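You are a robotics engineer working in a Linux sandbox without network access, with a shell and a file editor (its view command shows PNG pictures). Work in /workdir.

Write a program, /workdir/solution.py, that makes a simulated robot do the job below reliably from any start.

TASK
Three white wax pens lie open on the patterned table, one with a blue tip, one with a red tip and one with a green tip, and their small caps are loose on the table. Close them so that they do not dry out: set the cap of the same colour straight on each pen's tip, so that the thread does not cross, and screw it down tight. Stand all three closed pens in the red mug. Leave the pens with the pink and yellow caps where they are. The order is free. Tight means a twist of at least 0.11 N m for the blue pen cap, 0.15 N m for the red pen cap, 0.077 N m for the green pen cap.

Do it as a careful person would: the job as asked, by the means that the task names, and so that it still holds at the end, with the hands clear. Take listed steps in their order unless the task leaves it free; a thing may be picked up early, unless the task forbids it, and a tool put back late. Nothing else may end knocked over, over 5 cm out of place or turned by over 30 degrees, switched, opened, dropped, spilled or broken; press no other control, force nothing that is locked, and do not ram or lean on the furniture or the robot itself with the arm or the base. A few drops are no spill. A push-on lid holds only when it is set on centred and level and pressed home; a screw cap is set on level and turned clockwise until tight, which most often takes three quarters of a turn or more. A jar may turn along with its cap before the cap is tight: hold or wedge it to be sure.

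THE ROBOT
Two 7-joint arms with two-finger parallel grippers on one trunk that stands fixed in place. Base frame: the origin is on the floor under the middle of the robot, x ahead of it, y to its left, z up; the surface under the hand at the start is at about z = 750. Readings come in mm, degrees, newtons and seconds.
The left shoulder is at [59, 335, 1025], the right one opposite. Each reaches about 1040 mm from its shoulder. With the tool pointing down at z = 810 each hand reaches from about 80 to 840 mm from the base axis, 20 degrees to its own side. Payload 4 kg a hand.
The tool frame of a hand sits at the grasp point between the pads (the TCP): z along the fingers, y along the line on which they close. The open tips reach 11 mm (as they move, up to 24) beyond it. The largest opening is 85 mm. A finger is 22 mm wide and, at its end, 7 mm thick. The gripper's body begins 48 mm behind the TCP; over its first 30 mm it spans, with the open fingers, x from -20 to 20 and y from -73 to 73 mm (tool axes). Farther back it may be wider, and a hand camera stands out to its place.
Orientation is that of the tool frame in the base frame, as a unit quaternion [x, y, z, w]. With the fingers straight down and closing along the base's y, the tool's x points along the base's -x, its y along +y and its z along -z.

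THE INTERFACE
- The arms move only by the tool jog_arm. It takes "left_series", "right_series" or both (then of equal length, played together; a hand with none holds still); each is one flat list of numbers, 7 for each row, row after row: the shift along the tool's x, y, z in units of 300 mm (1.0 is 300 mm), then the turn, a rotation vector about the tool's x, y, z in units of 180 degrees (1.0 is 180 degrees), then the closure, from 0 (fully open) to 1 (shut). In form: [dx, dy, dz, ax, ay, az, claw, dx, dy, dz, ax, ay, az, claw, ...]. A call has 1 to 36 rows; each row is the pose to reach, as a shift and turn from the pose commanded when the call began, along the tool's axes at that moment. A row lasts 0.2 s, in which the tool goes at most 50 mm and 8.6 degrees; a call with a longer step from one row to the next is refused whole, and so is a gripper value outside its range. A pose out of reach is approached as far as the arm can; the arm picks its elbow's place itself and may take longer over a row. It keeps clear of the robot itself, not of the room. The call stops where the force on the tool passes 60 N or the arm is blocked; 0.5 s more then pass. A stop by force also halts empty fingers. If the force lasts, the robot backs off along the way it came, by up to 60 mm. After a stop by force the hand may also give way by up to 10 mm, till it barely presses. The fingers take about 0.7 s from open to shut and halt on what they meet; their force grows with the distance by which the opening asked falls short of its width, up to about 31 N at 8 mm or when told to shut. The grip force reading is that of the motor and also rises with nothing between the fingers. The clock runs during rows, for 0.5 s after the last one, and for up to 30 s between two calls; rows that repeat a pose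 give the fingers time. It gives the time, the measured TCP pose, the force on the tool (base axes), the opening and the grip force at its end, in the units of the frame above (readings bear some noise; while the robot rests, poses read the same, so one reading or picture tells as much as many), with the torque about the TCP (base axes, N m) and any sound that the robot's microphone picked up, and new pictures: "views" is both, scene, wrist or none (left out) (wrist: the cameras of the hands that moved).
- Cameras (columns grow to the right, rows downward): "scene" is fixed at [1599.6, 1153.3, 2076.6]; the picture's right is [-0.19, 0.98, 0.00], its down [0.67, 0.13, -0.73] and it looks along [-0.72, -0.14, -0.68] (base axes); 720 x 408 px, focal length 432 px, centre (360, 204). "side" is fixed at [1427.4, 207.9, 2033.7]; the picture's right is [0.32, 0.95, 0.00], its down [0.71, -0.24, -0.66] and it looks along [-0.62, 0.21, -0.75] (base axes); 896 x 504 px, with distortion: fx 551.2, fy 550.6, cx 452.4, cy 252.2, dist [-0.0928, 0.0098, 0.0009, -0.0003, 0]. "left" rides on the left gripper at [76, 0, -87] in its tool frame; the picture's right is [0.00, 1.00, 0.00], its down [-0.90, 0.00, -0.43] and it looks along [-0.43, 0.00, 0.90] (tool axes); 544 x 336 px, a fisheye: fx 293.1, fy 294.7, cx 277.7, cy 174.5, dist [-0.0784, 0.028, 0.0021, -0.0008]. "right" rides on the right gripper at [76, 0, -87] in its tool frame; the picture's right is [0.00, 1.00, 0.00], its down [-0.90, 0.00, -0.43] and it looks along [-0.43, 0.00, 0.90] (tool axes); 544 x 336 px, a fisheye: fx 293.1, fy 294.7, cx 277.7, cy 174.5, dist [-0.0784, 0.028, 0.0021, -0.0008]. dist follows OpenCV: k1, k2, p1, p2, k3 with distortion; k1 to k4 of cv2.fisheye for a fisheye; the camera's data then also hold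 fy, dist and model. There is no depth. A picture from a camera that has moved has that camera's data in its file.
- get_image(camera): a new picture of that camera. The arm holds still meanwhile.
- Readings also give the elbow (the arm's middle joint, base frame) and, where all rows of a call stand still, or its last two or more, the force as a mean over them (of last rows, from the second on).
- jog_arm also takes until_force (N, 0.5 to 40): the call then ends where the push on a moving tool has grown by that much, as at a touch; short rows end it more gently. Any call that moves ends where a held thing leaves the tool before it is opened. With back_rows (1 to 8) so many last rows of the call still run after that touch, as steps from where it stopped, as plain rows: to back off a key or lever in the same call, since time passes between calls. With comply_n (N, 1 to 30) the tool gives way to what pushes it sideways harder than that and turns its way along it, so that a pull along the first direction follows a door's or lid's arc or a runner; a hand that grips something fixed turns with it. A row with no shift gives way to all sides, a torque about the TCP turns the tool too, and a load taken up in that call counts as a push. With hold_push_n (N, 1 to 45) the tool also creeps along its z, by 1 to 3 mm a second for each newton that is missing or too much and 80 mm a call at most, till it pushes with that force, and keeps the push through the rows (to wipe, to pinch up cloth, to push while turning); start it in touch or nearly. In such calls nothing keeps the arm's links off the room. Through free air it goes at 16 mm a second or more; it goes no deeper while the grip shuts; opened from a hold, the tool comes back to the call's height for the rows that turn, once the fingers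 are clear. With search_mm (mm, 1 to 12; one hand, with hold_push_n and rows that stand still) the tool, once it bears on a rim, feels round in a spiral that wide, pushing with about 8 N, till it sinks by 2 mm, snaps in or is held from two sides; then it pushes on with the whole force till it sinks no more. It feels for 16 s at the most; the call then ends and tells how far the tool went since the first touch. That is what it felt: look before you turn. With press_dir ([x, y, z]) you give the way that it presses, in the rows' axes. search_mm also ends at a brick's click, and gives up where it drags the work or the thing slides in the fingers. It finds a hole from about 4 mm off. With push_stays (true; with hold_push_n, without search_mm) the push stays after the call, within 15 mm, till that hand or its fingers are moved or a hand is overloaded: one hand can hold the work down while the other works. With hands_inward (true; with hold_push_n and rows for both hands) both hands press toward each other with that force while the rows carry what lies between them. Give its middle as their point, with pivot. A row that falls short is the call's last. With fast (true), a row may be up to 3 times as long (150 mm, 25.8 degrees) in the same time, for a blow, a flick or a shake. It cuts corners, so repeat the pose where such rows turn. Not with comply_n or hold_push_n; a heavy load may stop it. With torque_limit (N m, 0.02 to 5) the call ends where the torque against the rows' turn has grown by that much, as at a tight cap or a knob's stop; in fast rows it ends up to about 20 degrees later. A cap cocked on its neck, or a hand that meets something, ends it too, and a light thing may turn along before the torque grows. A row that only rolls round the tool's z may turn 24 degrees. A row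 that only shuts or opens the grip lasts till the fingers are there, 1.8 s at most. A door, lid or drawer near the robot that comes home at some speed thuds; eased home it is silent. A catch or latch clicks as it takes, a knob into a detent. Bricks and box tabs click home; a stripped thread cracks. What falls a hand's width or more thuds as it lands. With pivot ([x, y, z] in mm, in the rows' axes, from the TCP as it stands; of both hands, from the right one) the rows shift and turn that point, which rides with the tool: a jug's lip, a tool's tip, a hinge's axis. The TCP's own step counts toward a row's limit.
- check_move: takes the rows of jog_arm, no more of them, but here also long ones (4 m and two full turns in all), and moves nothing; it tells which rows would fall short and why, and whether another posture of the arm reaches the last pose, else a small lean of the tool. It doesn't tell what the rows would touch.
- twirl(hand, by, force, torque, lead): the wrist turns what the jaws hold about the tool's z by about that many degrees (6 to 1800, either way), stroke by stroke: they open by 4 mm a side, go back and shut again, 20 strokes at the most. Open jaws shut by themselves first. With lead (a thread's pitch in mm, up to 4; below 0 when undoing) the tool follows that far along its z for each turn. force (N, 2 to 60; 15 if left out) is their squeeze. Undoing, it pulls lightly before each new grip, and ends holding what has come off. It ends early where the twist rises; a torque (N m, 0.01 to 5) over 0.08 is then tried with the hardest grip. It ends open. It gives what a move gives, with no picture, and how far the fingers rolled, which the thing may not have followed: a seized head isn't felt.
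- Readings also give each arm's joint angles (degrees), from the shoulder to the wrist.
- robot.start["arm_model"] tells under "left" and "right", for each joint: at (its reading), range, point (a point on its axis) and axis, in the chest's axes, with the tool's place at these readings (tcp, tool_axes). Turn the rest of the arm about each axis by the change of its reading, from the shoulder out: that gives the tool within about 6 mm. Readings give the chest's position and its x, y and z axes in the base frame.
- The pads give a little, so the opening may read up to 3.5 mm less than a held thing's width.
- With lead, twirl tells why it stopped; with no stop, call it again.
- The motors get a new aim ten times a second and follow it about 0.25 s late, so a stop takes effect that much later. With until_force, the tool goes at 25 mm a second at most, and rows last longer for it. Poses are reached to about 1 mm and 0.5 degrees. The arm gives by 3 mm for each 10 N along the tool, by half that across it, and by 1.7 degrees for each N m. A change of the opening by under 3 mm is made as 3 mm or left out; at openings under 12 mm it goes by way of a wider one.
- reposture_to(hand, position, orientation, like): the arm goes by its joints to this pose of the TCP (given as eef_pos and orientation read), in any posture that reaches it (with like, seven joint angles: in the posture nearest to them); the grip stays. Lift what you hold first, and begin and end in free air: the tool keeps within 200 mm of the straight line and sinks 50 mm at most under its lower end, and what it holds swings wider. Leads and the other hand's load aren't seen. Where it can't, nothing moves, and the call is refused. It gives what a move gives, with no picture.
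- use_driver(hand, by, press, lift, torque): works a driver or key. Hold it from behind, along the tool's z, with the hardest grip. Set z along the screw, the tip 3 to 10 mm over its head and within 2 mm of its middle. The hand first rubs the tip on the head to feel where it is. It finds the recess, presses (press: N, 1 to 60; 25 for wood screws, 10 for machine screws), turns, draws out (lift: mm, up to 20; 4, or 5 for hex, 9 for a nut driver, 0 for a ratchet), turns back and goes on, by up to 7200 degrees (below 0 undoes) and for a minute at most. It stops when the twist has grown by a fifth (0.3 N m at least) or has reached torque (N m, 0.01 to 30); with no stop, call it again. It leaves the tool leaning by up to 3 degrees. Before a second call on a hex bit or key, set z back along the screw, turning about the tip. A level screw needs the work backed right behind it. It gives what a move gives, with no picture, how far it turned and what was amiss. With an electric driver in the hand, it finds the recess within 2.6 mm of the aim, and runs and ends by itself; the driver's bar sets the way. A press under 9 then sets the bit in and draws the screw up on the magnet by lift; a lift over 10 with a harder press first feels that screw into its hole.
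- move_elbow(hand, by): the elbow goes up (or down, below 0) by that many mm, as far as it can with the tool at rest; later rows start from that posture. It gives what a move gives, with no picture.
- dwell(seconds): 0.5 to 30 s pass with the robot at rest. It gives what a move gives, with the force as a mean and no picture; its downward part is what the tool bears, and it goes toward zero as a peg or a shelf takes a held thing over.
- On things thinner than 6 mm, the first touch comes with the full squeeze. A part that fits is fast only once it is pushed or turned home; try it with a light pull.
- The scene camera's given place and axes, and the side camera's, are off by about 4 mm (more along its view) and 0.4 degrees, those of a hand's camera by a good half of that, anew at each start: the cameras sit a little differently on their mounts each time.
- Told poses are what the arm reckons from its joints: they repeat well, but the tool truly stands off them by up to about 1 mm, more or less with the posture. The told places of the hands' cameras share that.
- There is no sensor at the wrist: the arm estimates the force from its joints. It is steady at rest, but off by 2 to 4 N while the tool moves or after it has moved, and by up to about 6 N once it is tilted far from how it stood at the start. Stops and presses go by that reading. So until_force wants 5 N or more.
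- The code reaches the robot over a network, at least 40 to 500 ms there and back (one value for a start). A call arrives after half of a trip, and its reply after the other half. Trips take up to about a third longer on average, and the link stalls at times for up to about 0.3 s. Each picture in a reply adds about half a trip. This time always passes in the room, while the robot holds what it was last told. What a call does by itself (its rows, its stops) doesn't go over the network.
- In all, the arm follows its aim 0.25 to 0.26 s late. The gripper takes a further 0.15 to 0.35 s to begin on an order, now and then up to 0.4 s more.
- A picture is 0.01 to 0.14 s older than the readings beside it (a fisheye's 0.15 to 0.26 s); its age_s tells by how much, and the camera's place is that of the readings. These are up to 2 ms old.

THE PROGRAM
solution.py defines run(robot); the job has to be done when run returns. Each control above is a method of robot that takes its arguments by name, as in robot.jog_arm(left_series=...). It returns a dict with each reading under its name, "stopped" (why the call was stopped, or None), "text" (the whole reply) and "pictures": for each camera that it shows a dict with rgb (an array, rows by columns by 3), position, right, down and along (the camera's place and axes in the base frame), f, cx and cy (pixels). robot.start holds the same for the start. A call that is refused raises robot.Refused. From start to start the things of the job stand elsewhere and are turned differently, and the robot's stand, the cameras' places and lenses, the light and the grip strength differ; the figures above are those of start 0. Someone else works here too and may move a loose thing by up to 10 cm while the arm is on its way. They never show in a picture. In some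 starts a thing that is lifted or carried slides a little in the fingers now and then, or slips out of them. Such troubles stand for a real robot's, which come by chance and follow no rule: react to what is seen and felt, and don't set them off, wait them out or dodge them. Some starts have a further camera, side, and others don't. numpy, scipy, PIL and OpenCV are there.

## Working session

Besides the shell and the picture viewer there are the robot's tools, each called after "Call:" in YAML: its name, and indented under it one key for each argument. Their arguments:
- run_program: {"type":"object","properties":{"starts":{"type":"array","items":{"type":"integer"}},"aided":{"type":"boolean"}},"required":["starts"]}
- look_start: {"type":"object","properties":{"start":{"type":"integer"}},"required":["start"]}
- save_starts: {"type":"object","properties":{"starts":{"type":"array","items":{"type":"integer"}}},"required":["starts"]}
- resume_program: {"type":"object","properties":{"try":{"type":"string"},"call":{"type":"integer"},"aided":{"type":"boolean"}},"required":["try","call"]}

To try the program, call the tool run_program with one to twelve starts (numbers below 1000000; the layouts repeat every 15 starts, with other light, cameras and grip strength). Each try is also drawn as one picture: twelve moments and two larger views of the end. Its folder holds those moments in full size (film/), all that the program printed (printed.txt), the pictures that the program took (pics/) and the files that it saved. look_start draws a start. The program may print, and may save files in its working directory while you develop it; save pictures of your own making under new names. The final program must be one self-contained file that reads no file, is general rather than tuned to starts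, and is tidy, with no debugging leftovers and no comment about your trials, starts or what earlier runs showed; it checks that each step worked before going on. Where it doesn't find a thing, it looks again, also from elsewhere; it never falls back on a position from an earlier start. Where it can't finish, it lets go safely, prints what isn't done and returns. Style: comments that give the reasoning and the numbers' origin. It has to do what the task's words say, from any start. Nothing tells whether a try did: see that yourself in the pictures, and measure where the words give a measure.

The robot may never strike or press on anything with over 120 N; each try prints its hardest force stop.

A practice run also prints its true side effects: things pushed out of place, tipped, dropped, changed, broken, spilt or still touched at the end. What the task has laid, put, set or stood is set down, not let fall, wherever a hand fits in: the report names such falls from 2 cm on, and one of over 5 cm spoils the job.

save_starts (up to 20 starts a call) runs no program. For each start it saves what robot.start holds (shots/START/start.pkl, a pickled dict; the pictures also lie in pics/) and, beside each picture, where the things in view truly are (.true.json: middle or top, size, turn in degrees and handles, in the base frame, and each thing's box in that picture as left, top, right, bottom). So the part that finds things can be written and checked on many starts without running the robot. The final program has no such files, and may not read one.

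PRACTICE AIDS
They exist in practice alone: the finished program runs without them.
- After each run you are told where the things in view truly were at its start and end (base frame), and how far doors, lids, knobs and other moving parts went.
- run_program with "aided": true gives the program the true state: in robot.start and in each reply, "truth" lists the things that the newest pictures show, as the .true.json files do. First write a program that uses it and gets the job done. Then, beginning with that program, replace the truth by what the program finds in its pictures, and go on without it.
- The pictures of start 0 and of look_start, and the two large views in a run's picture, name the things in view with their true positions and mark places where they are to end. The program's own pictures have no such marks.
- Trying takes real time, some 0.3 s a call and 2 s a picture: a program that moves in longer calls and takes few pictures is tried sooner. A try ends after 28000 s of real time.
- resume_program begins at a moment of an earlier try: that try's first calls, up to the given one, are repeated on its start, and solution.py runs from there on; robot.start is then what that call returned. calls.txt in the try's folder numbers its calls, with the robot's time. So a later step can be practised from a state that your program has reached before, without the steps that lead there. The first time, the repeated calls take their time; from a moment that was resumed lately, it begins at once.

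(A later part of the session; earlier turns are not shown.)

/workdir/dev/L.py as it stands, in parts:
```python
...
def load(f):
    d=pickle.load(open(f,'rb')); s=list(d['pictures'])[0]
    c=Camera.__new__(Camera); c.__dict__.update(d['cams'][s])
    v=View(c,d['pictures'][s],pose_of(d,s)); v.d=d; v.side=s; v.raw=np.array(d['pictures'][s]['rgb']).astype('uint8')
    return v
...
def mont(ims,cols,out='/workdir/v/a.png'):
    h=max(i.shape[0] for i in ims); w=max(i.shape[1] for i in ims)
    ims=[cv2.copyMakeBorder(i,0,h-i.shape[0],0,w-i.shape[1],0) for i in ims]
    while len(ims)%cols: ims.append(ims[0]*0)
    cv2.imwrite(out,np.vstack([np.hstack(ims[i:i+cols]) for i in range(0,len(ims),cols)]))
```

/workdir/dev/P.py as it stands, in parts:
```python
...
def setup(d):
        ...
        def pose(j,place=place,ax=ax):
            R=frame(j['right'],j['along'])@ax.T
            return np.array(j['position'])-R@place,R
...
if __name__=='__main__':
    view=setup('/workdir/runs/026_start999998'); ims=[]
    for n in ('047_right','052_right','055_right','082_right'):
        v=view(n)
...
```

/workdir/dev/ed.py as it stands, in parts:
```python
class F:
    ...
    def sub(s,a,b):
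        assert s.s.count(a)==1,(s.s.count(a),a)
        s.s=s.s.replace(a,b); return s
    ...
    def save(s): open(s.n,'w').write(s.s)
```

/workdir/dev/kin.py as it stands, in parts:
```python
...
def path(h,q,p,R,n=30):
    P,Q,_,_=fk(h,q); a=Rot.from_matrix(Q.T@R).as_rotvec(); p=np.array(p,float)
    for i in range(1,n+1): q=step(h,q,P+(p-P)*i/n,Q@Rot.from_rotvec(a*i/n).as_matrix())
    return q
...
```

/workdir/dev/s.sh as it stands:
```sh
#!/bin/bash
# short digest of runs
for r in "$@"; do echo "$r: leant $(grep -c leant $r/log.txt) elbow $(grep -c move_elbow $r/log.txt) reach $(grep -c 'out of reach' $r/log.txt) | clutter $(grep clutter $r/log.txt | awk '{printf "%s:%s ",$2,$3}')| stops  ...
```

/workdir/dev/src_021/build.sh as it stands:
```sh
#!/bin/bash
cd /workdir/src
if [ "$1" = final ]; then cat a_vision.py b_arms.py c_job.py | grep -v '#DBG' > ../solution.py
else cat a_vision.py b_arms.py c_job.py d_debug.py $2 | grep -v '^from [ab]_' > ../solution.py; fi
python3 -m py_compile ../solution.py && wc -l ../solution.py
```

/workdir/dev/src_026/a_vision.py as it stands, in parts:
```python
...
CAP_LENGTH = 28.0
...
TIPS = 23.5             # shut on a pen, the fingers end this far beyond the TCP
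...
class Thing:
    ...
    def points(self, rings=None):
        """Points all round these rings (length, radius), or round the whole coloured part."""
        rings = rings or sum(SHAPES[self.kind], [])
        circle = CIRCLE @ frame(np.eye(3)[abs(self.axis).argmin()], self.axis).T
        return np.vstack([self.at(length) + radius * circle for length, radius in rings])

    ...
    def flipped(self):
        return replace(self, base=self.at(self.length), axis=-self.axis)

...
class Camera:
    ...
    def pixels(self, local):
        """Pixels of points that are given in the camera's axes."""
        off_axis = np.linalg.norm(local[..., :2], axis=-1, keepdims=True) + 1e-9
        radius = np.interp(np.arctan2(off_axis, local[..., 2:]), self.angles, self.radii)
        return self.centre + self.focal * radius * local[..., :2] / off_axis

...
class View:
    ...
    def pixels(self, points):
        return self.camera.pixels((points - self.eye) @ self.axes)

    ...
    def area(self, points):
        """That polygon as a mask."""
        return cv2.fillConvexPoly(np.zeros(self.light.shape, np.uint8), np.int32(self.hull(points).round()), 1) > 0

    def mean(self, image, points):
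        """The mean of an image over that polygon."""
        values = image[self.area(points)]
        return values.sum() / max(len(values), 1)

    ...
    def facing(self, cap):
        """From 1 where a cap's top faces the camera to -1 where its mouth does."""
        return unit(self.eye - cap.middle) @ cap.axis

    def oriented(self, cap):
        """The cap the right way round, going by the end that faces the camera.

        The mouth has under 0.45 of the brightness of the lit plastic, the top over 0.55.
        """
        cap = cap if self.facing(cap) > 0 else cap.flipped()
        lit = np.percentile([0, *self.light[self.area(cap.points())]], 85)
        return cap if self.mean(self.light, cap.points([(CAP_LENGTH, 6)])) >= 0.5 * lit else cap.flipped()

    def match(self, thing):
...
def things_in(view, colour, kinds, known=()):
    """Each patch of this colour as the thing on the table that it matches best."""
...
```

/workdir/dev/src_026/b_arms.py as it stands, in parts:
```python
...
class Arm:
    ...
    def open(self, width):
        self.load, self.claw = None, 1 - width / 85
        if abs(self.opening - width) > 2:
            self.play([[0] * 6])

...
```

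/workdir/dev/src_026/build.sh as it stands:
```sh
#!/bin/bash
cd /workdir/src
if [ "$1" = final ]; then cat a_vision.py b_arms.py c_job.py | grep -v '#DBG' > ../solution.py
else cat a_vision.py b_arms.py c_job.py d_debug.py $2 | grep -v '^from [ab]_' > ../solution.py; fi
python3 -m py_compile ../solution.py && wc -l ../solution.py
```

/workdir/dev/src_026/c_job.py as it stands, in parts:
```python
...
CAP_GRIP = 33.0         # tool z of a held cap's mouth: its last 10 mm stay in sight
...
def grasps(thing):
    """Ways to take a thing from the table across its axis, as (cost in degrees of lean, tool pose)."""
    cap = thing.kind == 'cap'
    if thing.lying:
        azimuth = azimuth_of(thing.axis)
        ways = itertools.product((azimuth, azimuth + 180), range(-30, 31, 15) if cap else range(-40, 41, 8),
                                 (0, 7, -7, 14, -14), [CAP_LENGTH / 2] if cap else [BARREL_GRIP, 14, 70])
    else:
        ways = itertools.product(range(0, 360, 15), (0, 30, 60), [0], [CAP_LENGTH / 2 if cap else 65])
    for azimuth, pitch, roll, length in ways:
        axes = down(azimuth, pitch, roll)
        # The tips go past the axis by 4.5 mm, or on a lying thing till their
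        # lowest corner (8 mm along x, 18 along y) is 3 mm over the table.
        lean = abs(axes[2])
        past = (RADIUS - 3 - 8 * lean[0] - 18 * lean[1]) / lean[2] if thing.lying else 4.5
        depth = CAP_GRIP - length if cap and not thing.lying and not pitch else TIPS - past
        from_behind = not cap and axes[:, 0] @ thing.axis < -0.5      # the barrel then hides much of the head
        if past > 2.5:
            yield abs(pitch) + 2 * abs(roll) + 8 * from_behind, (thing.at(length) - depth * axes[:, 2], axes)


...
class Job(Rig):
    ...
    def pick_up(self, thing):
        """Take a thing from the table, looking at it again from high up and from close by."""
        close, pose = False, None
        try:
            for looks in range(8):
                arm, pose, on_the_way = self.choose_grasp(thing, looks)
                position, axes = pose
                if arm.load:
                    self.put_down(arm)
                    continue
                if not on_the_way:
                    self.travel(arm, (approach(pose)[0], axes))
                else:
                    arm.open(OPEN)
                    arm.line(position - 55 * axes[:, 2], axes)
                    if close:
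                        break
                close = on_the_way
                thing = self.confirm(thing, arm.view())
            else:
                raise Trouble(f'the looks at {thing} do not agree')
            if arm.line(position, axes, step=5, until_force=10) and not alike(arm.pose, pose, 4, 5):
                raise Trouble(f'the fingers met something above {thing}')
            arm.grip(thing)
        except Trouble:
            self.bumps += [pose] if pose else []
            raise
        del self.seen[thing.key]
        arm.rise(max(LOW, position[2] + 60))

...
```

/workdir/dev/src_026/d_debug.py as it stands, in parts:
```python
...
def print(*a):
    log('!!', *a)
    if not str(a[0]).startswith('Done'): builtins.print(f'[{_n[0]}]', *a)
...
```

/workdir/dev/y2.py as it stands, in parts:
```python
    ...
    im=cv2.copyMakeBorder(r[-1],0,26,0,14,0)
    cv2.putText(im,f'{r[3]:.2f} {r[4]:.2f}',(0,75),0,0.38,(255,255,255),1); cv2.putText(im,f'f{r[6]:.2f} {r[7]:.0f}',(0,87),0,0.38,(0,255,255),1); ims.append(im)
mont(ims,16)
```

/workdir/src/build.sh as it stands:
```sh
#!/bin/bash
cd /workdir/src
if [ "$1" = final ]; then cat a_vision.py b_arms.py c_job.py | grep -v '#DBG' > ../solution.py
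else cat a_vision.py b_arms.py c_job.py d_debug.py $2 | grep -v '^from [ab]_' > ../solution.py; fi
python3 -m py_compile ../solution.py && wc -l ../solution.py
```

View /workdir/v/a.png

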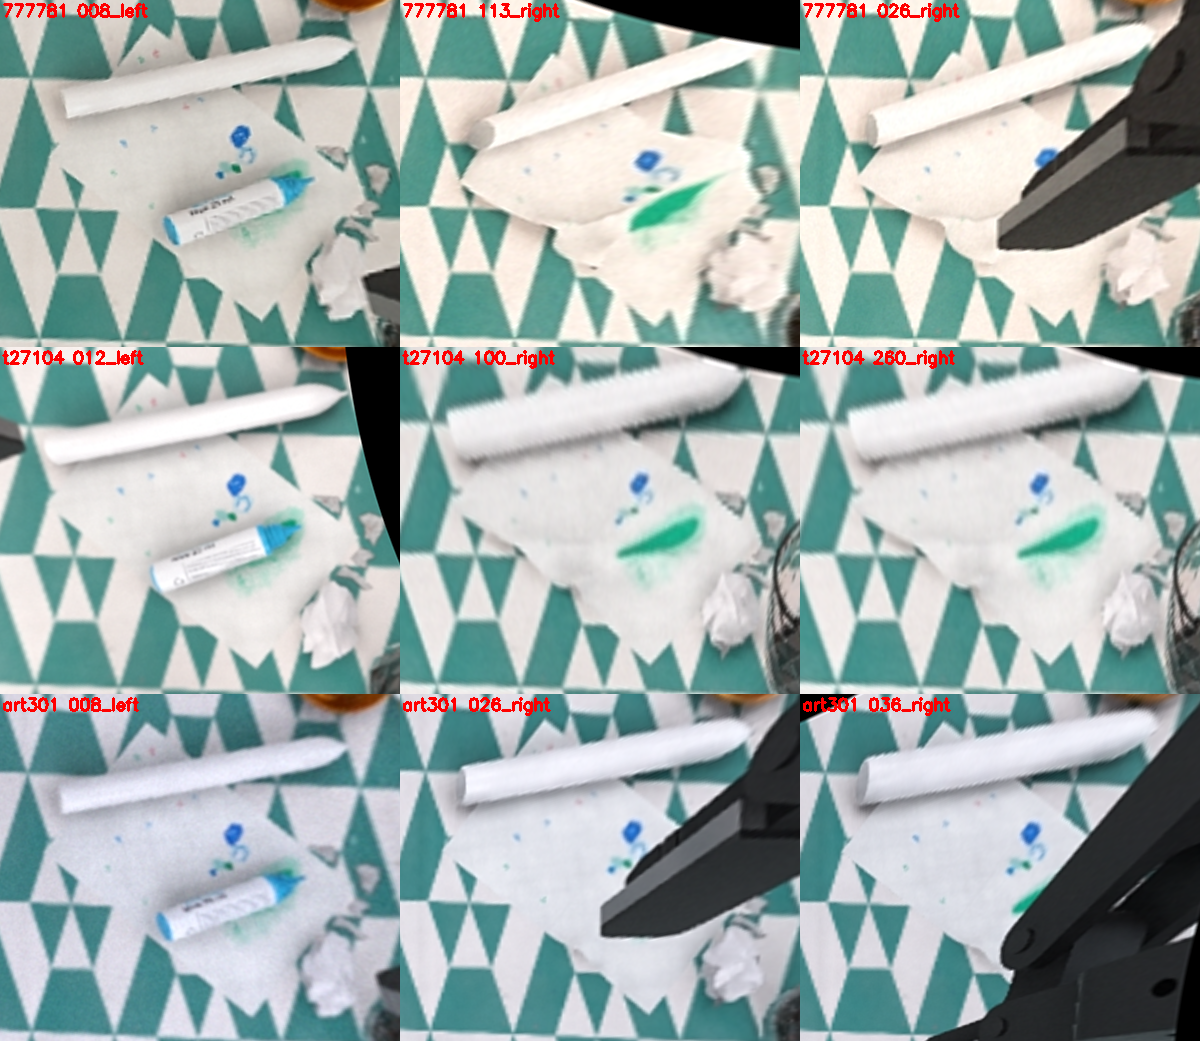

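```bash
cd /workdir/dev && cat > y5.py <<'E'
from P import *
import re
for d in sorted(glob.glob('/workdir/runs/'+sys.argv[1])):
    fs=sorted(glob.glob(d+'/p*.pkl'))
    if len(fs)<6: continue
    first={};last={}
    for f in fs[:6]+fs[-1:]:
        T=pickle.load(open(f,'rb')).get('T',{})
        for k in ('plain candle','stained paper towel'):
            if k in T: first.setdefault(k,T[k]); last[k]=T[k]
    s=''
    for k in first:
        dv=np.array(last[k]['centre'])-first[k]['centre']
        ck=[q for q in first[k] if 'corner' in q and q in last[k]]
        dc=np.abs(np.array(last[k][ck[0]])-first[k][ck[0]]).max() if ck else ''
        s+=f' {k[-6:]} {dv} {dc} {last[k].get("foot_top_z") if ck else ""}'
    t=open(d+'/log.txt').read()
    m=re.search(r'== pick_up the blue open pen.*?\[(\d+)\] [\d.]+ jog_arm (\w) \[([^\]]*)\] op (?:2\d\.\d \S+|\S+ 2\d\.\d) F \[([^\]]*)\]',t,re.S)
    if not m: continue
    f=[f for f in fs if int(f[-7:-4])<int(m[1])][-1]; v=load(f)
    ld=re.search(r'load blue open pen.*in hand (.*)',t)
    z=float(m[3].split()[2]); A=v.pose[1]
    print(os.path.basename(d),m[2],'z',z,'lean',np.degrees(np.arcsin(A[2,:2])).round(),'clear %.1f'%(z-750+TIPS*A[2,2]-8*abs(A[2,0])-18*abs(A[2,1])),'Fz',m[4].split()[2],s,ld and ld[1][:18])
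print(last.get('stained paper towel'))
E
python3 y5.py '02[0-4]*'
```

```text
020_start11 l z 777.8 lean [8. 0.] clear 3.4 Fz 0.9   towel [0. 0. 0.] 0.0 None candle [0. 0. 0.]   [-41.7   0.   10.5
020_start3 l z 781.1 lean [ 8. 14.] clear 3.1 Fz -0.4   towel [0. 0. 0.] 0.0 None candle [0. 0. 0.]   [-41.8  -0.   15. 
020_start5 l z 779.3 lean [8. 7.] clear 2.9 Fz 1.   towel [ 2. -3.  2.] 6.0 None candle [ 1. -6.  0.]   [-42.4   0.   13.1
020_start7 l z 781.8 lean [ 8. 14.] clear 3.8 Fz 0.9   towel [0. 0. 0.] 0.0 None candle [0. 0. 0.]   [-41.5  -0.   14.3
021_start13 r z 777.7 lean [16. -0.] clear 2.9 Fz 2.2  candle [0. 0. 0.]    towel [0. 0. 0.] 1.0 None [-42.4   0.   15.5
021_start6 l z 780.7 lean [ 8. 14.] clear 2.7 Fz -0.3  candle [0. 0. 0.]    towel [0. 0. 0.] 0.0 None [-41.5   0.   14.3
021_start7 l z 781.7 lean [ 8. 14.] clear 3.7 Fz 0.7  candle [0. 0. 0.]    towel [0. 0. 0.] 0.0 None [-40.7  -0.   14.7
021_start8 l z 780.2 lean [ 8. 14.] clear 2.2 Fz 2.6  candle [0. 0. 0.]    towel [0. 0. 0.] 0.0 None [-42.   0.  15.] [
022_start105 l z 779.9 lean [8. 7.] clear 3.5 Fz 3.1   towel [0. 0. 0.] 0.0 None candle [0. 0. 0.]   [-42.    0.   13.2
022_start106 l z 777.6 lean [ 8. -0.] clear 3.1 Fz 0.5  candle [0. 0. 0.]    towel [0. 0. 0.] 0.0 None [-41.8   0.   12.1
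022_start107 l z 779.4 lean [8. 7.] clear 3.1 Fz 1.2  candle [0. 0. 0.]    towel [0. 0. 0.] 0.0 None [-42.5   0.   13.5
022_start108 l z 780.7 lean [ 7. 14.] clear 2.7 Fz 1.7  candle [0. 0. 0.]    towel [0. 0. 0.] 0.0 None [-41.    0.   13.8
022_start109 l z 779.1 lean [8. 7.] clear 2.6 Fz -0.1  candle [0. 0. 0.]    towel [0. 0. 0.] 0.0 None [-41.8   0.   12.6
022_start110 l z 779.3 lean [8. 7.] clear 2.9 Fz 0.8  candle [0. 0. 0.]    towel [0. 0. 0.] 0.0 None [-42.1   0.   13.2
022_start111 l z 781.7 lean [ 8. 14.] clear 3.6 Fz 0.8  candle [0. 0. 0.]    towel [0. 0. 0.] 0.0 None [-41.9   0.   16.4
022_start112 l z 780.7 lean [ 8. 14.] clear 2.6 Fz -0.5  candle [0. 0. 0.]    towel [0. 0. 0.] 0.0 None [-41.7  -0.   16.1
022_start113 l z 780.8 lean [ 8. 14.] clear 2.7 Fz 1.1  candle [0. 0. 0.]    towel [0. 0. 0.] 0.0 None [-41.5  -0.   14.6
022_start114 l z 779.4 lean [8. 7.] clear 3.0 Fz 1.5  candle [0. 0. 0.]    towel [0. 0. 0.] 0.0 None [-42.1   0.   12.8
022_start115 l z 779.3 lean [8. 7.] clear 2.9 Fz -0.5   towel [0. 0. 0.] 0.0 None candle [0. 0. 0.]   [-41.8   0.   12.7
022_start116 l z 778.1 lean [ 8. -0.] clear 3.7 Fz 1.4  candle [0. 0. 0.]    towel [0. 0. 0.] 0.0 None [-41.7   0.   11.5
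023_start117 l z 777.0 lean [ 8. -0.] clear 2.5 Fz 0.7   towel [0. 0. 0.] 0.0 None candle [0. 0. 0.]   [-41.7   0.   11. 
023_start118 r z 778.0 lean [24.  0.] clear 3.2 Fz -2.2  candle [0. 0. 0.]    towel [0. 0. 0.] 0.0 None [-42.1   0.   26.5
023_start119 l z 777.9 lean [ 8. -0.] clear 3.4 Fz 0.5   towel [0. 0. 0.] 0.0 None candle [0. 0. 0.]   [-44.2   0.   12.4
023_start122 l z 779.8 lean [8. 7.] clear 3.4 Fz 0.7   towel [0. 0. 0.] 0.0 None candle [0. 0. 0.]   [-42.    0.   11.3
024_start118 l z 781.1 lean [ 8. 14.] clear 3.0 Fz 1.6  candle [0. 0. 0.]    towel [0. 0. 0.] 0.0 None [-42.5   0.   16.4
024_start201 l z 781.2 lean [ 7. 14.] clear 3.2 Fz 0.1  candle [0. 0. 0.]    towel [0. 0. 0.] 0.0 None [-41.7   0.   15.3
024_start202 l z 780.8 lean [ 8. 14.] clear 2.8 Fz -0.2  candle [0. 0. 0.]    towel [0. 0. 0.] 0.0 None [-41.6   0.   15.2
024_start203 l z 780.7 lean [ 8. 14.] clear 2.6 Fz 1.1  candle [0. 0. 0.]    towel [0. 0. 0.] 0.0 None [-41.8  -0.   15.3
024_start204 l z 779.8 lean [8. 7.] clear 3.5 Fz 0.4  candle [0. 0. 0.]    towel [0. 0. 0.] 0.0 None [-42.2   0.   11.9
024_start205 l z 780.1 lean [8. 7.] clear 3.8 Fz 0.1  candle [0. 0. 0.]    towel [0. 0. 0.] 0.0 None [-41.7   0.   15. 
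024_start206 l z 777.2 lean [8. 0.] clear 2.8 Fz 1.2  candle [0. 0. 0.]    towel [0. 0. 0.] 0.0 None [-43.    0.   11.3
024_start207 l z 777.1 lean [ 8. -0.] clear 2.6 Fz 0.9   towel [0. 0. 0.] 0.0 None candle [0. 0. 0.]   [-40.4   0.   10.1
024_start208 r z 778.2 lean [16. -0.] clear 3.3 Fz 0.  candle [0. 0. 0.]    towel [0. 0. 0.] 0.0 None [-44.8   0.   16.2
024_start209 l z 778.0 lean [8. 0.] clear 3.6 Fz 1.  candle [0. 0. 0.]    towel [0. 0. 0.] 0.0 None [-42.8   0.   12.8
024_start210 l z 779.3 lean [8. 7.] clear 2.9 Fz 2.6   towel [0. 0. 0.] 0.0 None candle [0. 0. 0.]   [-41.5   0.   13.6
024_start211 l z 777.8 lean [8. 0.] clear 3.4 Fz -0.2  candle [0. 0. 0.]    towel [0. 0. 0.] 0.0 None [-42.1   0.   12.5
{'name': 'stained paper towel', 'centre': [728.0, 137.0, 750.0], 'corners': [[845.0, 125.0, 750.0], [688.0, 248.0, 750.0], [611.0, 149.0, 750.0], [769.0, 26.0, 750.0]], 'top_z': 750.0, 'own_corners': [[845.0, 125.0, 750.0], [688.0, 248.0, 750.0], [611.0, 149.0, 750.0], [769.0, 26.0, 750.0]], 'lies_open': 1.0}
```

```bash
cd /workdir/dev && python3 - <<'E'
from ed import F
F('a_vision.py').sub('''        The mouth has under 0.45 of the brightness of the lit plastic, the top over 0.55.
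        """
        cap = cap if self.facing(cap) > 0 else cap.flipped()
        lit = np.percentile([0, *self.light[self.area(cap.points())]], 85)
        return cap if self.mean(self.light, cap.points([(CAP_LENGTH, 6)])) >= 0.5 * lit else cap.flipped()
''','''        A top may be in the shade and a mouth may catch some light, so the end's
        brightness is held against both the lit plastic and its own rim.  The
        mean of the two shares is up to 0.6 for a mouth, 0.69 or more for a top.
        """
        cap = cap if self.facing(cap) > 0 else cap.flipped()
        lit = np.percentile([0, *self.light[self.area(cap.points())]], 85)
        rings = self.pixels(cap.points([(CAP_LENGTH, radius) for radius in (8, 9, 10)]))
        rim = np.median(map_coordinates(self.light, rings.T[::-1], order=1).reshape(3, -1).max(axis=0))
        shares = self.mean(self.light, cap.points([(CAP_LENGTH, 6)])) / np.maximum([lit, rim], 0.01)
        return cap if shares.mean() > 0.64 else cap.flipped()
''').save()
F('c_job.py').sub('''        depth = CAP_GRIP - length if cap''','''        if thing.lying and not cap:     # up to 2 mm higher, lest they ruck up paper that a pen lies on
            past = max(past - 2, min(past, 3.0))
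        depth = CAP_GRIP - length if cap''').sub('''            for looks in range(8):
''','''            for looks in range(7):      # odd, so that two views that contradict each other are given up in turn
''').save()
E
cat > y6.py <<'E'
from P import *
R=pickle.load(open('y1.pkl','rb'))
S=sorted((r for r in R if r[6]>0.6 and 0.5<(r[3]+r[4])/2<0.76),key=lambda r:r[3]+r[4]); ims=[]
for r in S:
    im=cv2.copyMakeBorder(r[-1],0,26,0,14,0)
    cv2.putText(im,f'{(r[3]+r[4])/2:.2f} t{r[2]}',(0,75),0,0.38,(255,255,255),1); cv2.putText(im,f'f{r[6]:.2f} {r[7]:.0f}',(0,87),0,0.38,(0,255,255),1); ims.append(im)
mont(ims,16)
view=setup('/workdir/runs/026_start999998')
for n in ('047_right','052_right','055_right','058_right','079_right','082_right'):
    print(n,[(t.axis,round(t.match,2)) for t in things_in(view(n),'blue',['open pen','cap']) if t.match>.7])
E
python3 y6.py
```

```text
047_right [(array([-0., -0., -1.]), np.float64(0.84))]
052_right [(array([-0., -0., -1.]), np.float64(1.0))]
055_right [(array([-0., -0., -1.]), np.float64(1.0))]
058_right [(array([-0., -0., -1.]), np.float64(0.99))]
079_right [(array([-0., -0., -1.]), np.float64(1.0))]
082_right [(array([-0., -0., -1.]), np.float64(1.0))]
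```

View /workdir/v/a.png

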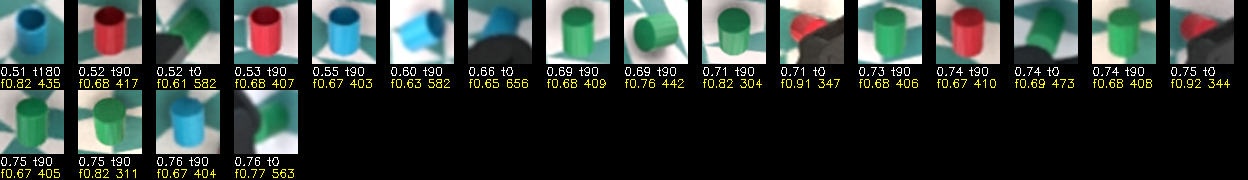

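```bash
cd /workdir && src/build.sh
```

```text
1425 ../solution.py
```

Call:
run_program:
  starts: [999998,777781,27104,5,306,90212]
  aided: true

```text
start 999998: the program ran to its end; ended at 483 s after 225 calls; force stops 0; side effects: none; picture: runs/027_start999998/film.png
truly, at the start (base frame, mm): blue wax pen middle [799.0, 13.0, 761.0], turned 110.0 degrees; mug top [533.0, -347.0, 757.0], turned 71.0 degrees; drying block middle [12.0, 2020.0, 823.0], turned -110.0 degrees; red wax pen middle [485.0, 180.0, 761.0], turned -90.0 degrees; green wax pen middle [485.0, -20.0, 761.0], turned -90.0 degrees; mug middle [539.0, -330.0, 797.0], turned 71.0 degrees; green pen cap middle [460.0, -120.0, 764.0], turned -90.0 degrees; red pen cap middle [460.0, 80.0, 764.0], turned -90.0 degrees; blue pen cap middle [665.0, -140.0, 764.0], turned -90.0 degrees; sponge middle [670.0, -370.0, 766.0]; plain candle middle [779.0, 108.0, 761.0], turned 101.0 degrees; dial middle [670.0, -500.0, 798.0], turned to 0.0 degrees (shut 0.0, open 355.0); kitchen timer middle [670.0, -500.0, 767.0], turned -90.0 degrees; stained paper towel middle [778.0, 37.0, 750.0], its own corners [[896.0, 25.0, 750.0], [738.0, 148.0, 750.0], [661.0, 49.0, 750.0], [819.0, -74.0, 750.0]], 100% lying open; pink wax pen middle [710.0, 450.0, 761.0], turned 84.0 degrees; pink pen cap middle [755.0, 446.0, 761.0], turned 84.0 degrees
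truly, at the end (base frame, mm): blue wax pen middle [513.0, -354.0, 812.0], turned 8.0 degrees; mug top [533.0, -347.0, 757.0], turned 71.0 degrees; drying block middle [12.0, 2020.0, 823.0], turned -110.0 degrees; red wax pen middle [531.0, -326.0, 812.0], turned 95.0 degrees; green wax pen middle [549.0, -360.0, 812.0], turned 5.0 degrees; blue pen cap middle [513.0, -354.0, 857.0], turned 93.0 degrees; red pen cap middle [531.0, -326.0, 858.0], turned 175.0 degrees; green pen cap middle [549.0, -360.0, 858.0], turned 83.0 degrees; mug middle [539.0, -330.0, 797.0], turned 71.0 degrees; sponge middle [670.0, -370.0, 766.0]; dial middle [670.0, -500.0, 798.0], turned to 0.0 degrees (shut 0.0, open 355.0); kitchen timer middle [670.0, -500.0, 767.0], turned -90.0 degrees; pink wax pen middle [710.0, 450.0, 761.0], turned 84.0 degrees
truly, parts that move: dial turns from 0 (shut) to 355 (open) degrees: 0 at the start, 0 to 0 on the way, 0 at the end

start 777781: the program ran to its end; ended at 465 s after 220 calls; force stops 0; side effects: none; picture: runs/027_start777781/film.png
truly, at the start (base frame, mm): blue wax pen middle [749.0, 114.0, 761.0], turned 110.0 degrees; mug top [386.0, -154.0, 757.0], turned 125.0 degrees; drying block middle [-174.0, 2096.0, 823.0], turned -70.0 degrees; red wax pen middle [435.0, 280.0, 761.0], turned -90.0 degrees; green wax pen middle [435.0, 80.0, 761.0], turned -90.0 degrees; mug middle [376.0, -139.0, 797.0], turned 125.0 degrees; sponge middle [620.0, -270.0, 766.0]; blue pen cap middle [615.0, -40.0, 764.0], turned -90.0 degrees; green pen cap middle [410.0, -20.0, 764.0], turned -90.0 degrees; dial middle [620.0, -400.0, 798.0], turned to 0.0 degrees (shut 0.0, open 355.0); red pen cap middle [410.0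, 180.0, 764.0], turned -90.0 degrees; kitchen timer middle [620.0, -400.0, 767.0], turned -90.0 degrees; plain candle middle [729.0, 209.0, 761.0], turned 101.0 degrees; pink wax pen middle [660.0, 551.0, 761.0], turned 84.0 degrees; pink pen cap middle [704.0, 546.0, 761.0], turned 84.0 degrees; cotton bud middle [771.0, 480.0, 752.0], turned 82.0 degrees
truly, at the end (base frame, mm): blue wax pen middle [400.0, -168.0, 812.0], turned -10.0 degrees; mug top [386.0, -154.0, 757.0], turned 125.0 degrees; drying block middle [-174.0, 2096.0, 823.0], turned -70.0 degrees; red wax pen middle [392.0, -134.0, 812.0], turned -90.0 degrees; green wax pen middle [365.0, -154.0, 812.0], turned -13.0 degrees; blue pen cap middle [400.0, -168.0, 858.0], turned 79.0 degrees; green pen cap middle [365.0, -154.0, 858.0], turned 109.0 degrees; red pen cap middle [392.0, -134.0, 858.0], turned -27.0 degrees; mug middle [376.0, -139.0, 797.0], turned 125.0 degrees; dial middle [620.0, -400.0, 798.0], turned to 0.0 degrees (shut 0.0, open 355.0); sponge middle [620.0, -270.0, 766.0]; kitchen timer middle [620.0, -400.0, 767.0], turned -90.0 degrees; pink wax pen middle [660.0, 551.0, 761.0], turned 84.0 degrees; plain candle middle [730.0, 203.0, 761.0], turned 102.0 degrees
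truly, parts that move: dial turns from 0 (shut) to 355 (open) degrees: 0 at the start, 0 to 0 on the way, 0 at the end

start 27104: the program ran to its end; ended at 537 s after 220 calls; force stops 0; side effects: none; picture: runs/027_start27104/film.png
truly, at the start (base frame, mm): blue wax pen middle [699.0, 63.0, 761.0], turned 110.0 degrees; mug top [670.0, -169.0, 757.0], turned -25.0 degrees; drying block middle [-191.0, 2048.0, 823.0], turned 33.0 degrees; red wax pen middle [385.0, 230.0, 761.0], turned -90.0 degrees; green wax pen middle [385.0, 30.0, 761.0], turned -90.0 degrees; red pen cap middle [360.0, 130.0, 764.0], turned -90.0 degrees; green pen cap middle [360.0, -70.0, 764.0], turned -90.0 degrees; blue pen cap middle [565.0, -90.0, 764.0], turned -90.0 degrees; plain candle middle [679.0, 158.0, 761.0], turned 101.0 degrees; mug middle [686.0, -177.0, 797.0], turned -25.0 degrees; sponge middle [570.0, -320.0, 766.0]; pink wax pen middle [610.0, 500.0, 761.0], turned 84.0 degrees; stained paper towel middle [678.0, 87.0, 750.0], its own corners [[796.0, 75.0, 750.0], [638.0, 198.0, 750.0], [561.0, 99.0, 750.0], [719.0, -24.0, 750.0]], 100% lying open; pink pen cap middle [655.0, 496.0, 761.0], turned 84.0 degrees; paper tissue middle [752.0, 356.0, 750.0], its own corners [[809.0, 402.0, 750.0], [689.0, 395.0, 750.0], [695.0, 310.0, 750.0], [814.0, 317.0, 750.0]], 100% lying open; cotton bud middle [721.0, 430.0, 752.0], turned 82.0 degrees
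truly, at the end (base frame, mm): blue wax pen middle [653.0, -177.0, 812.0], turned 15.0 degrees; mug top [670.0, -169.0, 757.0], turned -25.0 degrees; drying block middle [-191.0, 2048.0, 823.0], turned 33.0 degrees; red wax pen middle [672.0, -149.0, 812.0], turned 105.0 degrees; green wax pen middle [689.0, -178.0, 812.0], turned 15.0 degrees; dial middle [570.0, -450.0, 798.0], turned to 0.0 degrees (shut 0.0, open 355.0); sponge middle [570.0, -320.0, 766.0]; kitchen timer middle [570.0, -450.0, 767.0], turned -90.0 degrees; blue pen cap middle [653.0, -177.0, 857.0], turned 90.0 degrees; red pen cap middle [672.0, -149.0, 857.0], turned -180.0 degrees; green pen cap middle [689.0, -178.0, 857.0], turned 92.0 degrees; pink wax pen middle [610.0, 500.0, 761.0], turned 84.0 degrees; mug middle [686.0, -177.0, 797.0], turned -25.0 degrees; pink pen cap middle [655.0, 496.0, 761.0], turned 84.0 degrees; plain candle middle [679.0, 158.0, 761.0], turned 101.0 degrees; yellow wax pen middle [645.0, 558.0, 761.0], turned 97.0 degrees
truly, parts that move: dial turns from 0 (shut) to 355 (open) degrees: 0 at the start, 0 to 0 on the way, 0 at the end

start 5: the program ran to its end; ended at 464 s after 224 calls; force stops 0; side effects: none; picture: runs/027_start5/film.png
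truly, at the start (base frame, mm): blue wax pen middle [749.0, 13.0, 761.0], turned 110.0 degrees; mug top [711.0, -251.0, 757.0], turned 75.0 degrees; drying block middle [-51.0, 1990.0, 823.0], turned -82.0 degrees; red wax pen middle [435.0, 180.0, 761.0], turned -90.0 degrees; green wax pen middle [435.0, -20.0, 761.0], turned -90.0 degrees; sponge middle [620.0, -370.0, 766.0]; dial middle [620.0, -500.0, 798.0], turned to 0.0 degrees (shut 0.0, open 355.0); mug middle [716.0, -234.0, 797.0], turned 75.0 degrees; red pen cap middle [410.0, 80.0, 764.0], turned -90.0 degrees; kitchen timer middle [620.0, -500.0, 767.0], turned -90.0 degrees; blue pen cap middle [615.0, -140.0, 764.0], turned -90.0 degrees; green pen cap middle [410.0, -120.0, 764.0], turned -90.0 degrees; plain candle middle [729.0, 108.0, 761.0], turned 101.0 degrees; stained paper towel middle [728.0, 37.0, 750.0], its own corners [[846.0, 25.0, 750.0], [688.0, 148.0, 750.0], [611.0, 49.0, 750.0], [769.0, -74.0, 750.0]], 100% lying open; gold palette middle [831.0, 195.0, 756.0], turned -90.0 degrees; paper tissue middle [802.0, 306.0, 750.0], its own corners [[859.0, 352.0, 750.0], [739.0, 345.0, 750.0], [745.0, 260.0, 750.0], [864.0, 267.0, 750.0]], 100% lying open
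truly, at the end (base frame, mm): blue wax pen middle [694.0, -262.0, 812.0], turned 37.0 degrees; mug top [711.0, -251.0, 757.0], turned 75.0 degrees; drying block middle [-51.0, 1990.0, 823.0], turned -82.0 degrees; red wax pen middle [703.0, -232.0, 812.0], turned 120.0 degrees; green wax pen middle [730.0, -252.0, 812.0], turned 29.0 degrees; sponge middle [620.0, -370.0, 766.0]; blue pen cap middle [694.0, -262.0, 857.0], turned 104.0 degrees; dial middle [620.0, -500.0, 798.0], turned to 0.0 degrees (shut 0.0, open 355.0); red pen cap middle [703.0, -232.0, 857.0], turned -153.0 degrees; kitchen timer middle [620.0, -500.0, 767.0], turned -90.0 degrees; green pen cap middle [730.0, -252.0, 858.0], turned 109.0 degrees; pink wax pen middle [660.0, 450.0, 761.0], turned 84.0 degrees; mug middle [716.0, -234.0, 797.0], turned 75.0 degrees; pink pen cap middle [705.0, 446.0, 761.0], turned 84.0 degrees; short candle middle [650.0, 562.0, 761.0], turned 101.0 degrees; yellow wax pen middle [695.0, 508.0, 761.0], turned 97.0 degrees
truly, parts that move: dial turns from 0 (shut) to 355 (open) degrees: 0 at the start, 0 to 0 on the way, 0 at the end; kitchen scale tare button slides from 0 (shut) to 2 (open) mm: -0 at the start, -0 to -0 on the way, -0 at the end

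start 306: the program ran to its end; ended at 526 s after 225 calls; force stops 0; side effects: none; picture: runs/027_start306/film.png
truly, at the start (base frame, mm): blue wax pen middle [799.0, 64.0, 761.0], turned 110.0 degrees; mug top [594.0, -183.0, 757.0], turned -162.0 degrees; drying block middle [-58.0, 2046.0, 823.0], turned -36.0 degrees; red wax pen middle [485.0, 230.0, 761.0], turned -90.0 degrees; green wax pen middle [485.0, 30.0, 761.0], turned -90.0 degrees; mug middle [577.0, -189.0, 797.0], turned -162.0 degrees; green pen cap middle [460.0, -70.0, 764.0], turned -90.0 degrees; blue pen cap middle [665.0, -90.0, 764.0], turned -90.0 degrees; red pen cap middle [460.0, 130.0, 764.0], turned -90.0 degrees; sponge middle [670.0, -320.0, 766.0]; dial middle [670.0, -450.0, 798.0], turned to 0.0 degrees (shut 0.0, open 355.0); kitchen timer middle [670.0, -450.0, 767.0], turned -90.0 degrees; plain candle middle [779.0, 159.0, 761.0], turned 101.0 degrees; pink wax pen middle [710.0, 501.0, 761.0], turned 84.0 degrees; stained paper towel middle [778.0, 87.0, 750.0], its own corners [[895.0, 75.0, 750.0], [738.0, 198.0, 750.0], [661.0, 99.0, 750.0], [819.0, -24.0, 750.0]], 100% lying open
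truly, at the end (base frame, mm): blue wax pen middle [611.0, -195.0, 812.0], turned 13.0 degrees; mug top [594.0, -183.0, 757.0], turned -162.0 degrees; drying block middle [-58.0, 2046.0, 823.0], turned -36.0 degrees; red wax pen middle [597.0, -161.0, 812.0], turned 89.0 degrees; green wax pen middle [573.0, -185.0, 812.0], turned -1.0 degrees; green pen cap middle [573.0, -185.0, 858.0], turned 78.0 degrees; blue pen cap middle [611.0, -195.0, 858.0], turned 180.0 degrees; red pen cap middle [597.0, -161.0, 857.0], turned 165.0 degrees; mug middle [577.0, -189.0, 797.0], turned -162.0 degrees; dial middle [670.0, -450.0, 798.0], turned to 0.0 degrees (shut 0.0, open 355.0); sponge middle [670.0, -320.0, 766.0]; kitchen timer middle [670.0, -450.0, 767.0], turned -90.0 degrees; pink wax pen middle [710.0, 501.0, 761.0], turned 84.0 degrees
truly, parts that move: dial turns from 0 (shut) to 355 (open) degrees: 0 at the start, 0 to 0 on the way, 0 at the end

start 90212: the program ran to its end; ended at 526 s after 221 calls; force stops 0; side effects: none; picture: runs/027_start90212/film.png
truly, at the start (base frame, mm): blue wax pen middle [749.0, 13.0, 761.0], turned 110.0 degrees; mug top [556.0, -224.0, 757.0], turned -16.0 degrees; drying block middle [-115.0, 2008.0, 823.0], turned -16.0 degrees; red wax pen middle [435.0, 180.0, 761.0], turned -90.0 degrees; green wax pen middle [435.0, -20.0, 761.0], turned -90.0 degrees; mug middle [573.0, -229.0, 797.0], turned -16.0 degrees; red pen cap middle [410.0, 80.0, 764.0], turned -90.0 degrees; green pen cap middle [410.0, -120.0, 764.0], turned -90.0 degrees; blue pen cap middle [615.0, -140.0, 764.0], turned -90.0 degrees; plain candle middle [729.0, 108.0, 761.0], turned 101.0 degrees; sponge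 middle [620.0, -370.0, 766.0]; stained paper towel middle [728.0, 37.0, 750.0], its own corners [[846.0, 25.0, 750.0], [688.0, 148.0, 750.0], [611.0, 49.0, 750.0], [769.0, -74.0, 750.0]], 100% lying open; dial middle [620.0, -500.0, 798.0], turned to 0.0 degrees (shut 0.0, open 355.0); pink wax pen middle [660.0, 450.0, 761.0], turned 84.0 degrees; gold palette middle [831.0, 195.0, 756.0], turned -90.0 degrees; paper tissue middle [802.0, 306.0, 750.0], its own corners [[859.0, 352.0, 750.0], [739.0, 345.0, 750.0], [745.0, 260.0, 750.0], [864.0, 267.0, 750.0]], 100% lying open
truly, at the end (base frame, mm): blue wax pen middle [538.0, -230.0, 812.0], turned 8.0 degrees; mug top [556.0, -224.0, 757.0], turned -16.0 degrees; drying block middle [-115.0, 2008.0, 823.0], turned -16.0 degrees; red wax pen middle [557.0, -203.0, 812.0], turned -80.0 degrees; green wax pen middle [573.0, -236.0, 812.0], turned 0.0 degrees; blue pen cap middle [538.0, -230.0, 858.0], turned 164.0 degrees; green pen cap middle [573.0, -236.0, 858.0], turned 77.0 degrees; red pen cap middle [557.0, -203.0, 857.0], turned -4.0 degrees; mug middle [573.0, -229.0, 797.0], turned -16.0 degrees; sponge middle [620.0, -370.0, 766.0]; dial middle [620.0, -500.0, 798.0], turned to 0.0 degrees (shut 0.0, open 355.0); kitchen timer middle [620.0, -500.0, 767.0], turned -90.0 degrees; pink wax pen middle [660.0, 450.0, 761.0], turned 84.0 degrees; pink pen cap middle [705.0, 446.0, 761.0], turned 84.0 degrees; short candle middle [650.0, 562.0, 761.0], turned 101.0 degrees; yellow wax pen middle [695.0, 508.0, 761.0], turned 97.0 degrees
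truly, parts that move: dial turns from 0 (shut) to 355 (open) degrees: 0 at the start, 0 to 0 on the way, 0 at the end
```

```bash
cd /workdir/dev; python3 y5.py '027*' | cut -c1-200; ./s.sh ../runs/027_*; sed -n '/pick_up the blue open/,/present_pen/p' ../runs/027_start777781/log.txt | cut -c1-220;  sed -n '/pick_up the blue open/,/present_pen/p' ../runs/020_start5/log.txt | cut -c1-220 | head -30; python3 - <<'E'
import pickle,glob
for d in ('027_start777781','020_start5','027_start27104'):
  old=None
  for f in sorted(glob.glob(f'/workdir/runs/{d}/p*.pkl')):
    T=pickle.load(open(f,'rb'))['T']; t=T.get('stained paper towel')
    s=t and (t['centre'],t['top_z'],t['lies_open'],T.get('plain candle',{}).get('centre'))
    if s!=old: print(f[-28:],s)
    old=s
E
```

```text
027_start27104 l z 779.4 lean [8. 0.] clear 5.0 Fz 0.7  candle [0. 0. 0.]    towel [0. 0. 0.] 0.0 None [-41.6   0.   12.3
027_start306 l z 781.4 lean [ 8. 14.] clear 3.5 Fz 0.4   towel [0. 0. 0.] 0.0 None candle [0. 0. 0.]   [-42.4   0.   15.4
027_start5 l z 781.5 lean [8. 7.] clear 5.1 Fz 1.  candle [0. 0. 0.]    towel [0. 0. 0.] 0.0 None [-41.1  -0.   16.2
027_start777781 l z 779.5 lean [8. 0.] clear 5.1 Fz 1.6  candle [ 1. -6.  0.]    towel [ 0. -2.  2.] 7.0 None [-39.2  -0.   12.8
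027_start90212 l z 781.2 lean [8. 7.] clear 4.8 Fz -0.9  candle [0. 0. 0.]    towel [0. 0. 0.] 0.0 None [-41.5   0.   15.4
027_start999998 l z 781.1 lean [ 8. 14.] clear 3.1 Fz 0.9  candle [0. 0. 0.]    towel [0. 0. 0.] 0.0 None [-41.6   0.   13.7
{'name': 'stained paper towel', 'centre': [778.0, 37.0, 750.0], 'corners': [[896.0, 25.0, 750.0], [738.0, 148.0, 750.0], [661.0, 49.0, 750.0], [819.0, -74.0, 750.0]], 'top_z': 750.0, 'own_corners': [[
../runs/027_start27104: leant 0 elbow 0 reach 0 | clutter 0:1 0:0 0:0 | stops 12 | closed -0.12/1.8 -0.70/1.1 -0.49/1.0 
../runs/027_start306: leant 0 elbow 0 reach 0 | clutter 0:0 0:0 0:0 | stops 12 | closed 0.15/1.4 0.19/0.4 -0.33/1.7 
../runs/027_start5: leant 0 elbow 0 reach 0 | clutter 0:0 0:0 0:0 | stops 12 | closed -0.26/1.5 -0.44/1.2 -0.26/0.2 
../runs/027_start777781: leant 0 elbow 0 reach 0 | clutter 0:0 0:0 0:15 | stops 12 | closed 0.13/0.5 0.23/0.7 0.19/0.5 
../runs/027_start90212: leant 0 elbow 0 reach 0 | clutter 0:0 0:0 0:26 | stops 12 | closed -0.10/1.1 0.02/1.4 -0.13/1.6 
../runs/027_start999998: leant 0 elbow 0 reach 0 | clutter 0:0 0:0 0:722 -13:0 | stops 13 | closed -0.10/0.8 -0.64/0.5 0.10/1.1 
== pick_up the blue open pen cpu 11 real 45
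  [7] 30.7 reposture_to l [717.1  99.6 945.1] op 85.1 85.1 F [ 1.9 -0.2 -0.9] [ 16  58 -22  35  25  84 -49]
  [8] picture left
      see blue cap [617.9 -41.8 764. ] axis [0.0, 0.0, 1.0] m 1.00 ERR [ 2.9 -1.8  0. ] yaw -90.0 tilt 0
      see blue open pen [752.7 113.7 761. ] axis [0.93, 0.36, 0.0] m 0.99 ERR [ 3.7 -0.3  0. ] yaw 110.0 tilt 90
  [9] 36.2 jog_arm l [717.1  99.7 945.1] op 40.0 85.1 F [ 1.8 -0.2 -0.9] [ 16  58 -22  35  25  84 -49]
  [10] 38.0 jog_arm l [730.9 104.8 833.8] op 40.0 85.1 F [ 1.  -0.3 -0.1] [ 14  64 -20  42  25  71 -51]
  [11] picture left
      see blue open pen [751.6 113.6 761. ] axis [0.94, 0.35, 0.0] m 0.98 ERR [ 2.6 -0.4  0. ] yaw 110.0 tilt 90
  [12] 40.9 jog_arm l [729.1 104.9 833.9] op 40.0 85.1 F [ 1.5 -0.3 -0.6] [ 14  63 -22  44  27  70 -52]
  [13] 44.4 jog_arm l [736.4 107.9 778.9] op 40.0 85.1 F [ 0.9 -0.2 -0.1] [ 14  68 -21  44  27  66 -52]
  [14] 46.2 jog_arm l [736.5 108.2 779.5] op 21.6 85.1 F [ 0.8 -0.9  1.6] [ 14  68 -21  44  27  66 -52]
  [15] 47.9 jog_arm l [736.2 108.  864.6] op 21.6 85.1 F [ 1.  -0.9 -0.3] [ 14  63 -21  38  25  76 -49]
== present_pen blue cpu 16 real 93
== pick_up the blue open pen cpu 17 real 224
  [42] 103.3 reposture_to l [703.8  22.2 944.9] op 85.3 0.0 F [ 0.8  0.  -0.7] [ 19  56 -22  38  21  77 -53]
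  [43] picture left
      see red mug [ 712.  -254.2  757. ] axis [0.0, 0.0, 1.0] m 0.96 ERR [ 1.  -3.2  0. ] yaw 75.0 tilt None
      see blue open pen [751.3  13.3 761. ] axis [0.94, 0.34, 0.0] m 0.95 ERR [2.3 0.3 0. ] yaw 110.0 tilt 90
  [44] 107.2 jog_arm l [703.9  22.3 945.1] op 40.5 0.0 F [ 0.7  0.  -0.7] [ 19  56 -22  38  21  77 -53]
  [45] 109.0 jog_arm l [726.5  13.7 833.3] op 40.5 0.0 F [ 0.9 -0.2 -1. ] [ 20  65 -20  40  21  67 -54]
  [46] picture left
      see blue open pen [750.4  12.4 761. ] axis [0.94, 0.34, 0.0] m 0.92 ERR [ 1.4 -0.6  0. ] yaw 110.0 tilt 90
  [47] 111.0 jog_arm l [724.1  12.4 833.7] op 40.5 0.0 F [ 2.2  0.6 -1.1] [ 20  65 -20  41  21  67 -55]
  [48] 114.4 jog_arm l [735.    9.  779.8] op 40.5 0.0 F [0.6 0.  0.7] [ 20  70 -21  39  23  62 -55]
  [49] 116.0 jog_arm l [735.1   9.1 779.3] op 22.0 0.0 F [0.3 0.  1. ] [ 20  70 -21  39  23  63 -55]
  [50] 117.6 jog_arm l [734.9   8.7 865. ] op 22.0 0.0 F [0.5 1.1 0. ] [ 21  65 -21  33  21  73 -53]
== present_pen blue cpu 19 real 280
uns/027_start777781/p006.pkl ([728.0, 137.0, 750.0], 750.0, 1.0, [729.0, 209.0, 761.0])
uns/027_start777781/p019.pkl ([728.0, 135.0, 752.0], 763.0, 1.0, [730.0, 203.0, 761.0])
dir/runs/020_start5/p006.pkl ([728.0, 37.0, 750.0], 750.0, 1.0, None)
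dir/runs/020_start5/p009.pkl ([728.0, 37.0, 750.0], 750.0, 1.0, [729.0, 108.0, 761.0])
dir/runs/020_start5/p054.pkl ([730.0, 34.0, 752.0], 764.0, 1.0, [730.0, 102.0, 761.0])
runs/027_start27104/p006.pkl ([678.0, 87.0, 750.0], 750.0, 1.0, [679.0, 158.0, 761.0])
```

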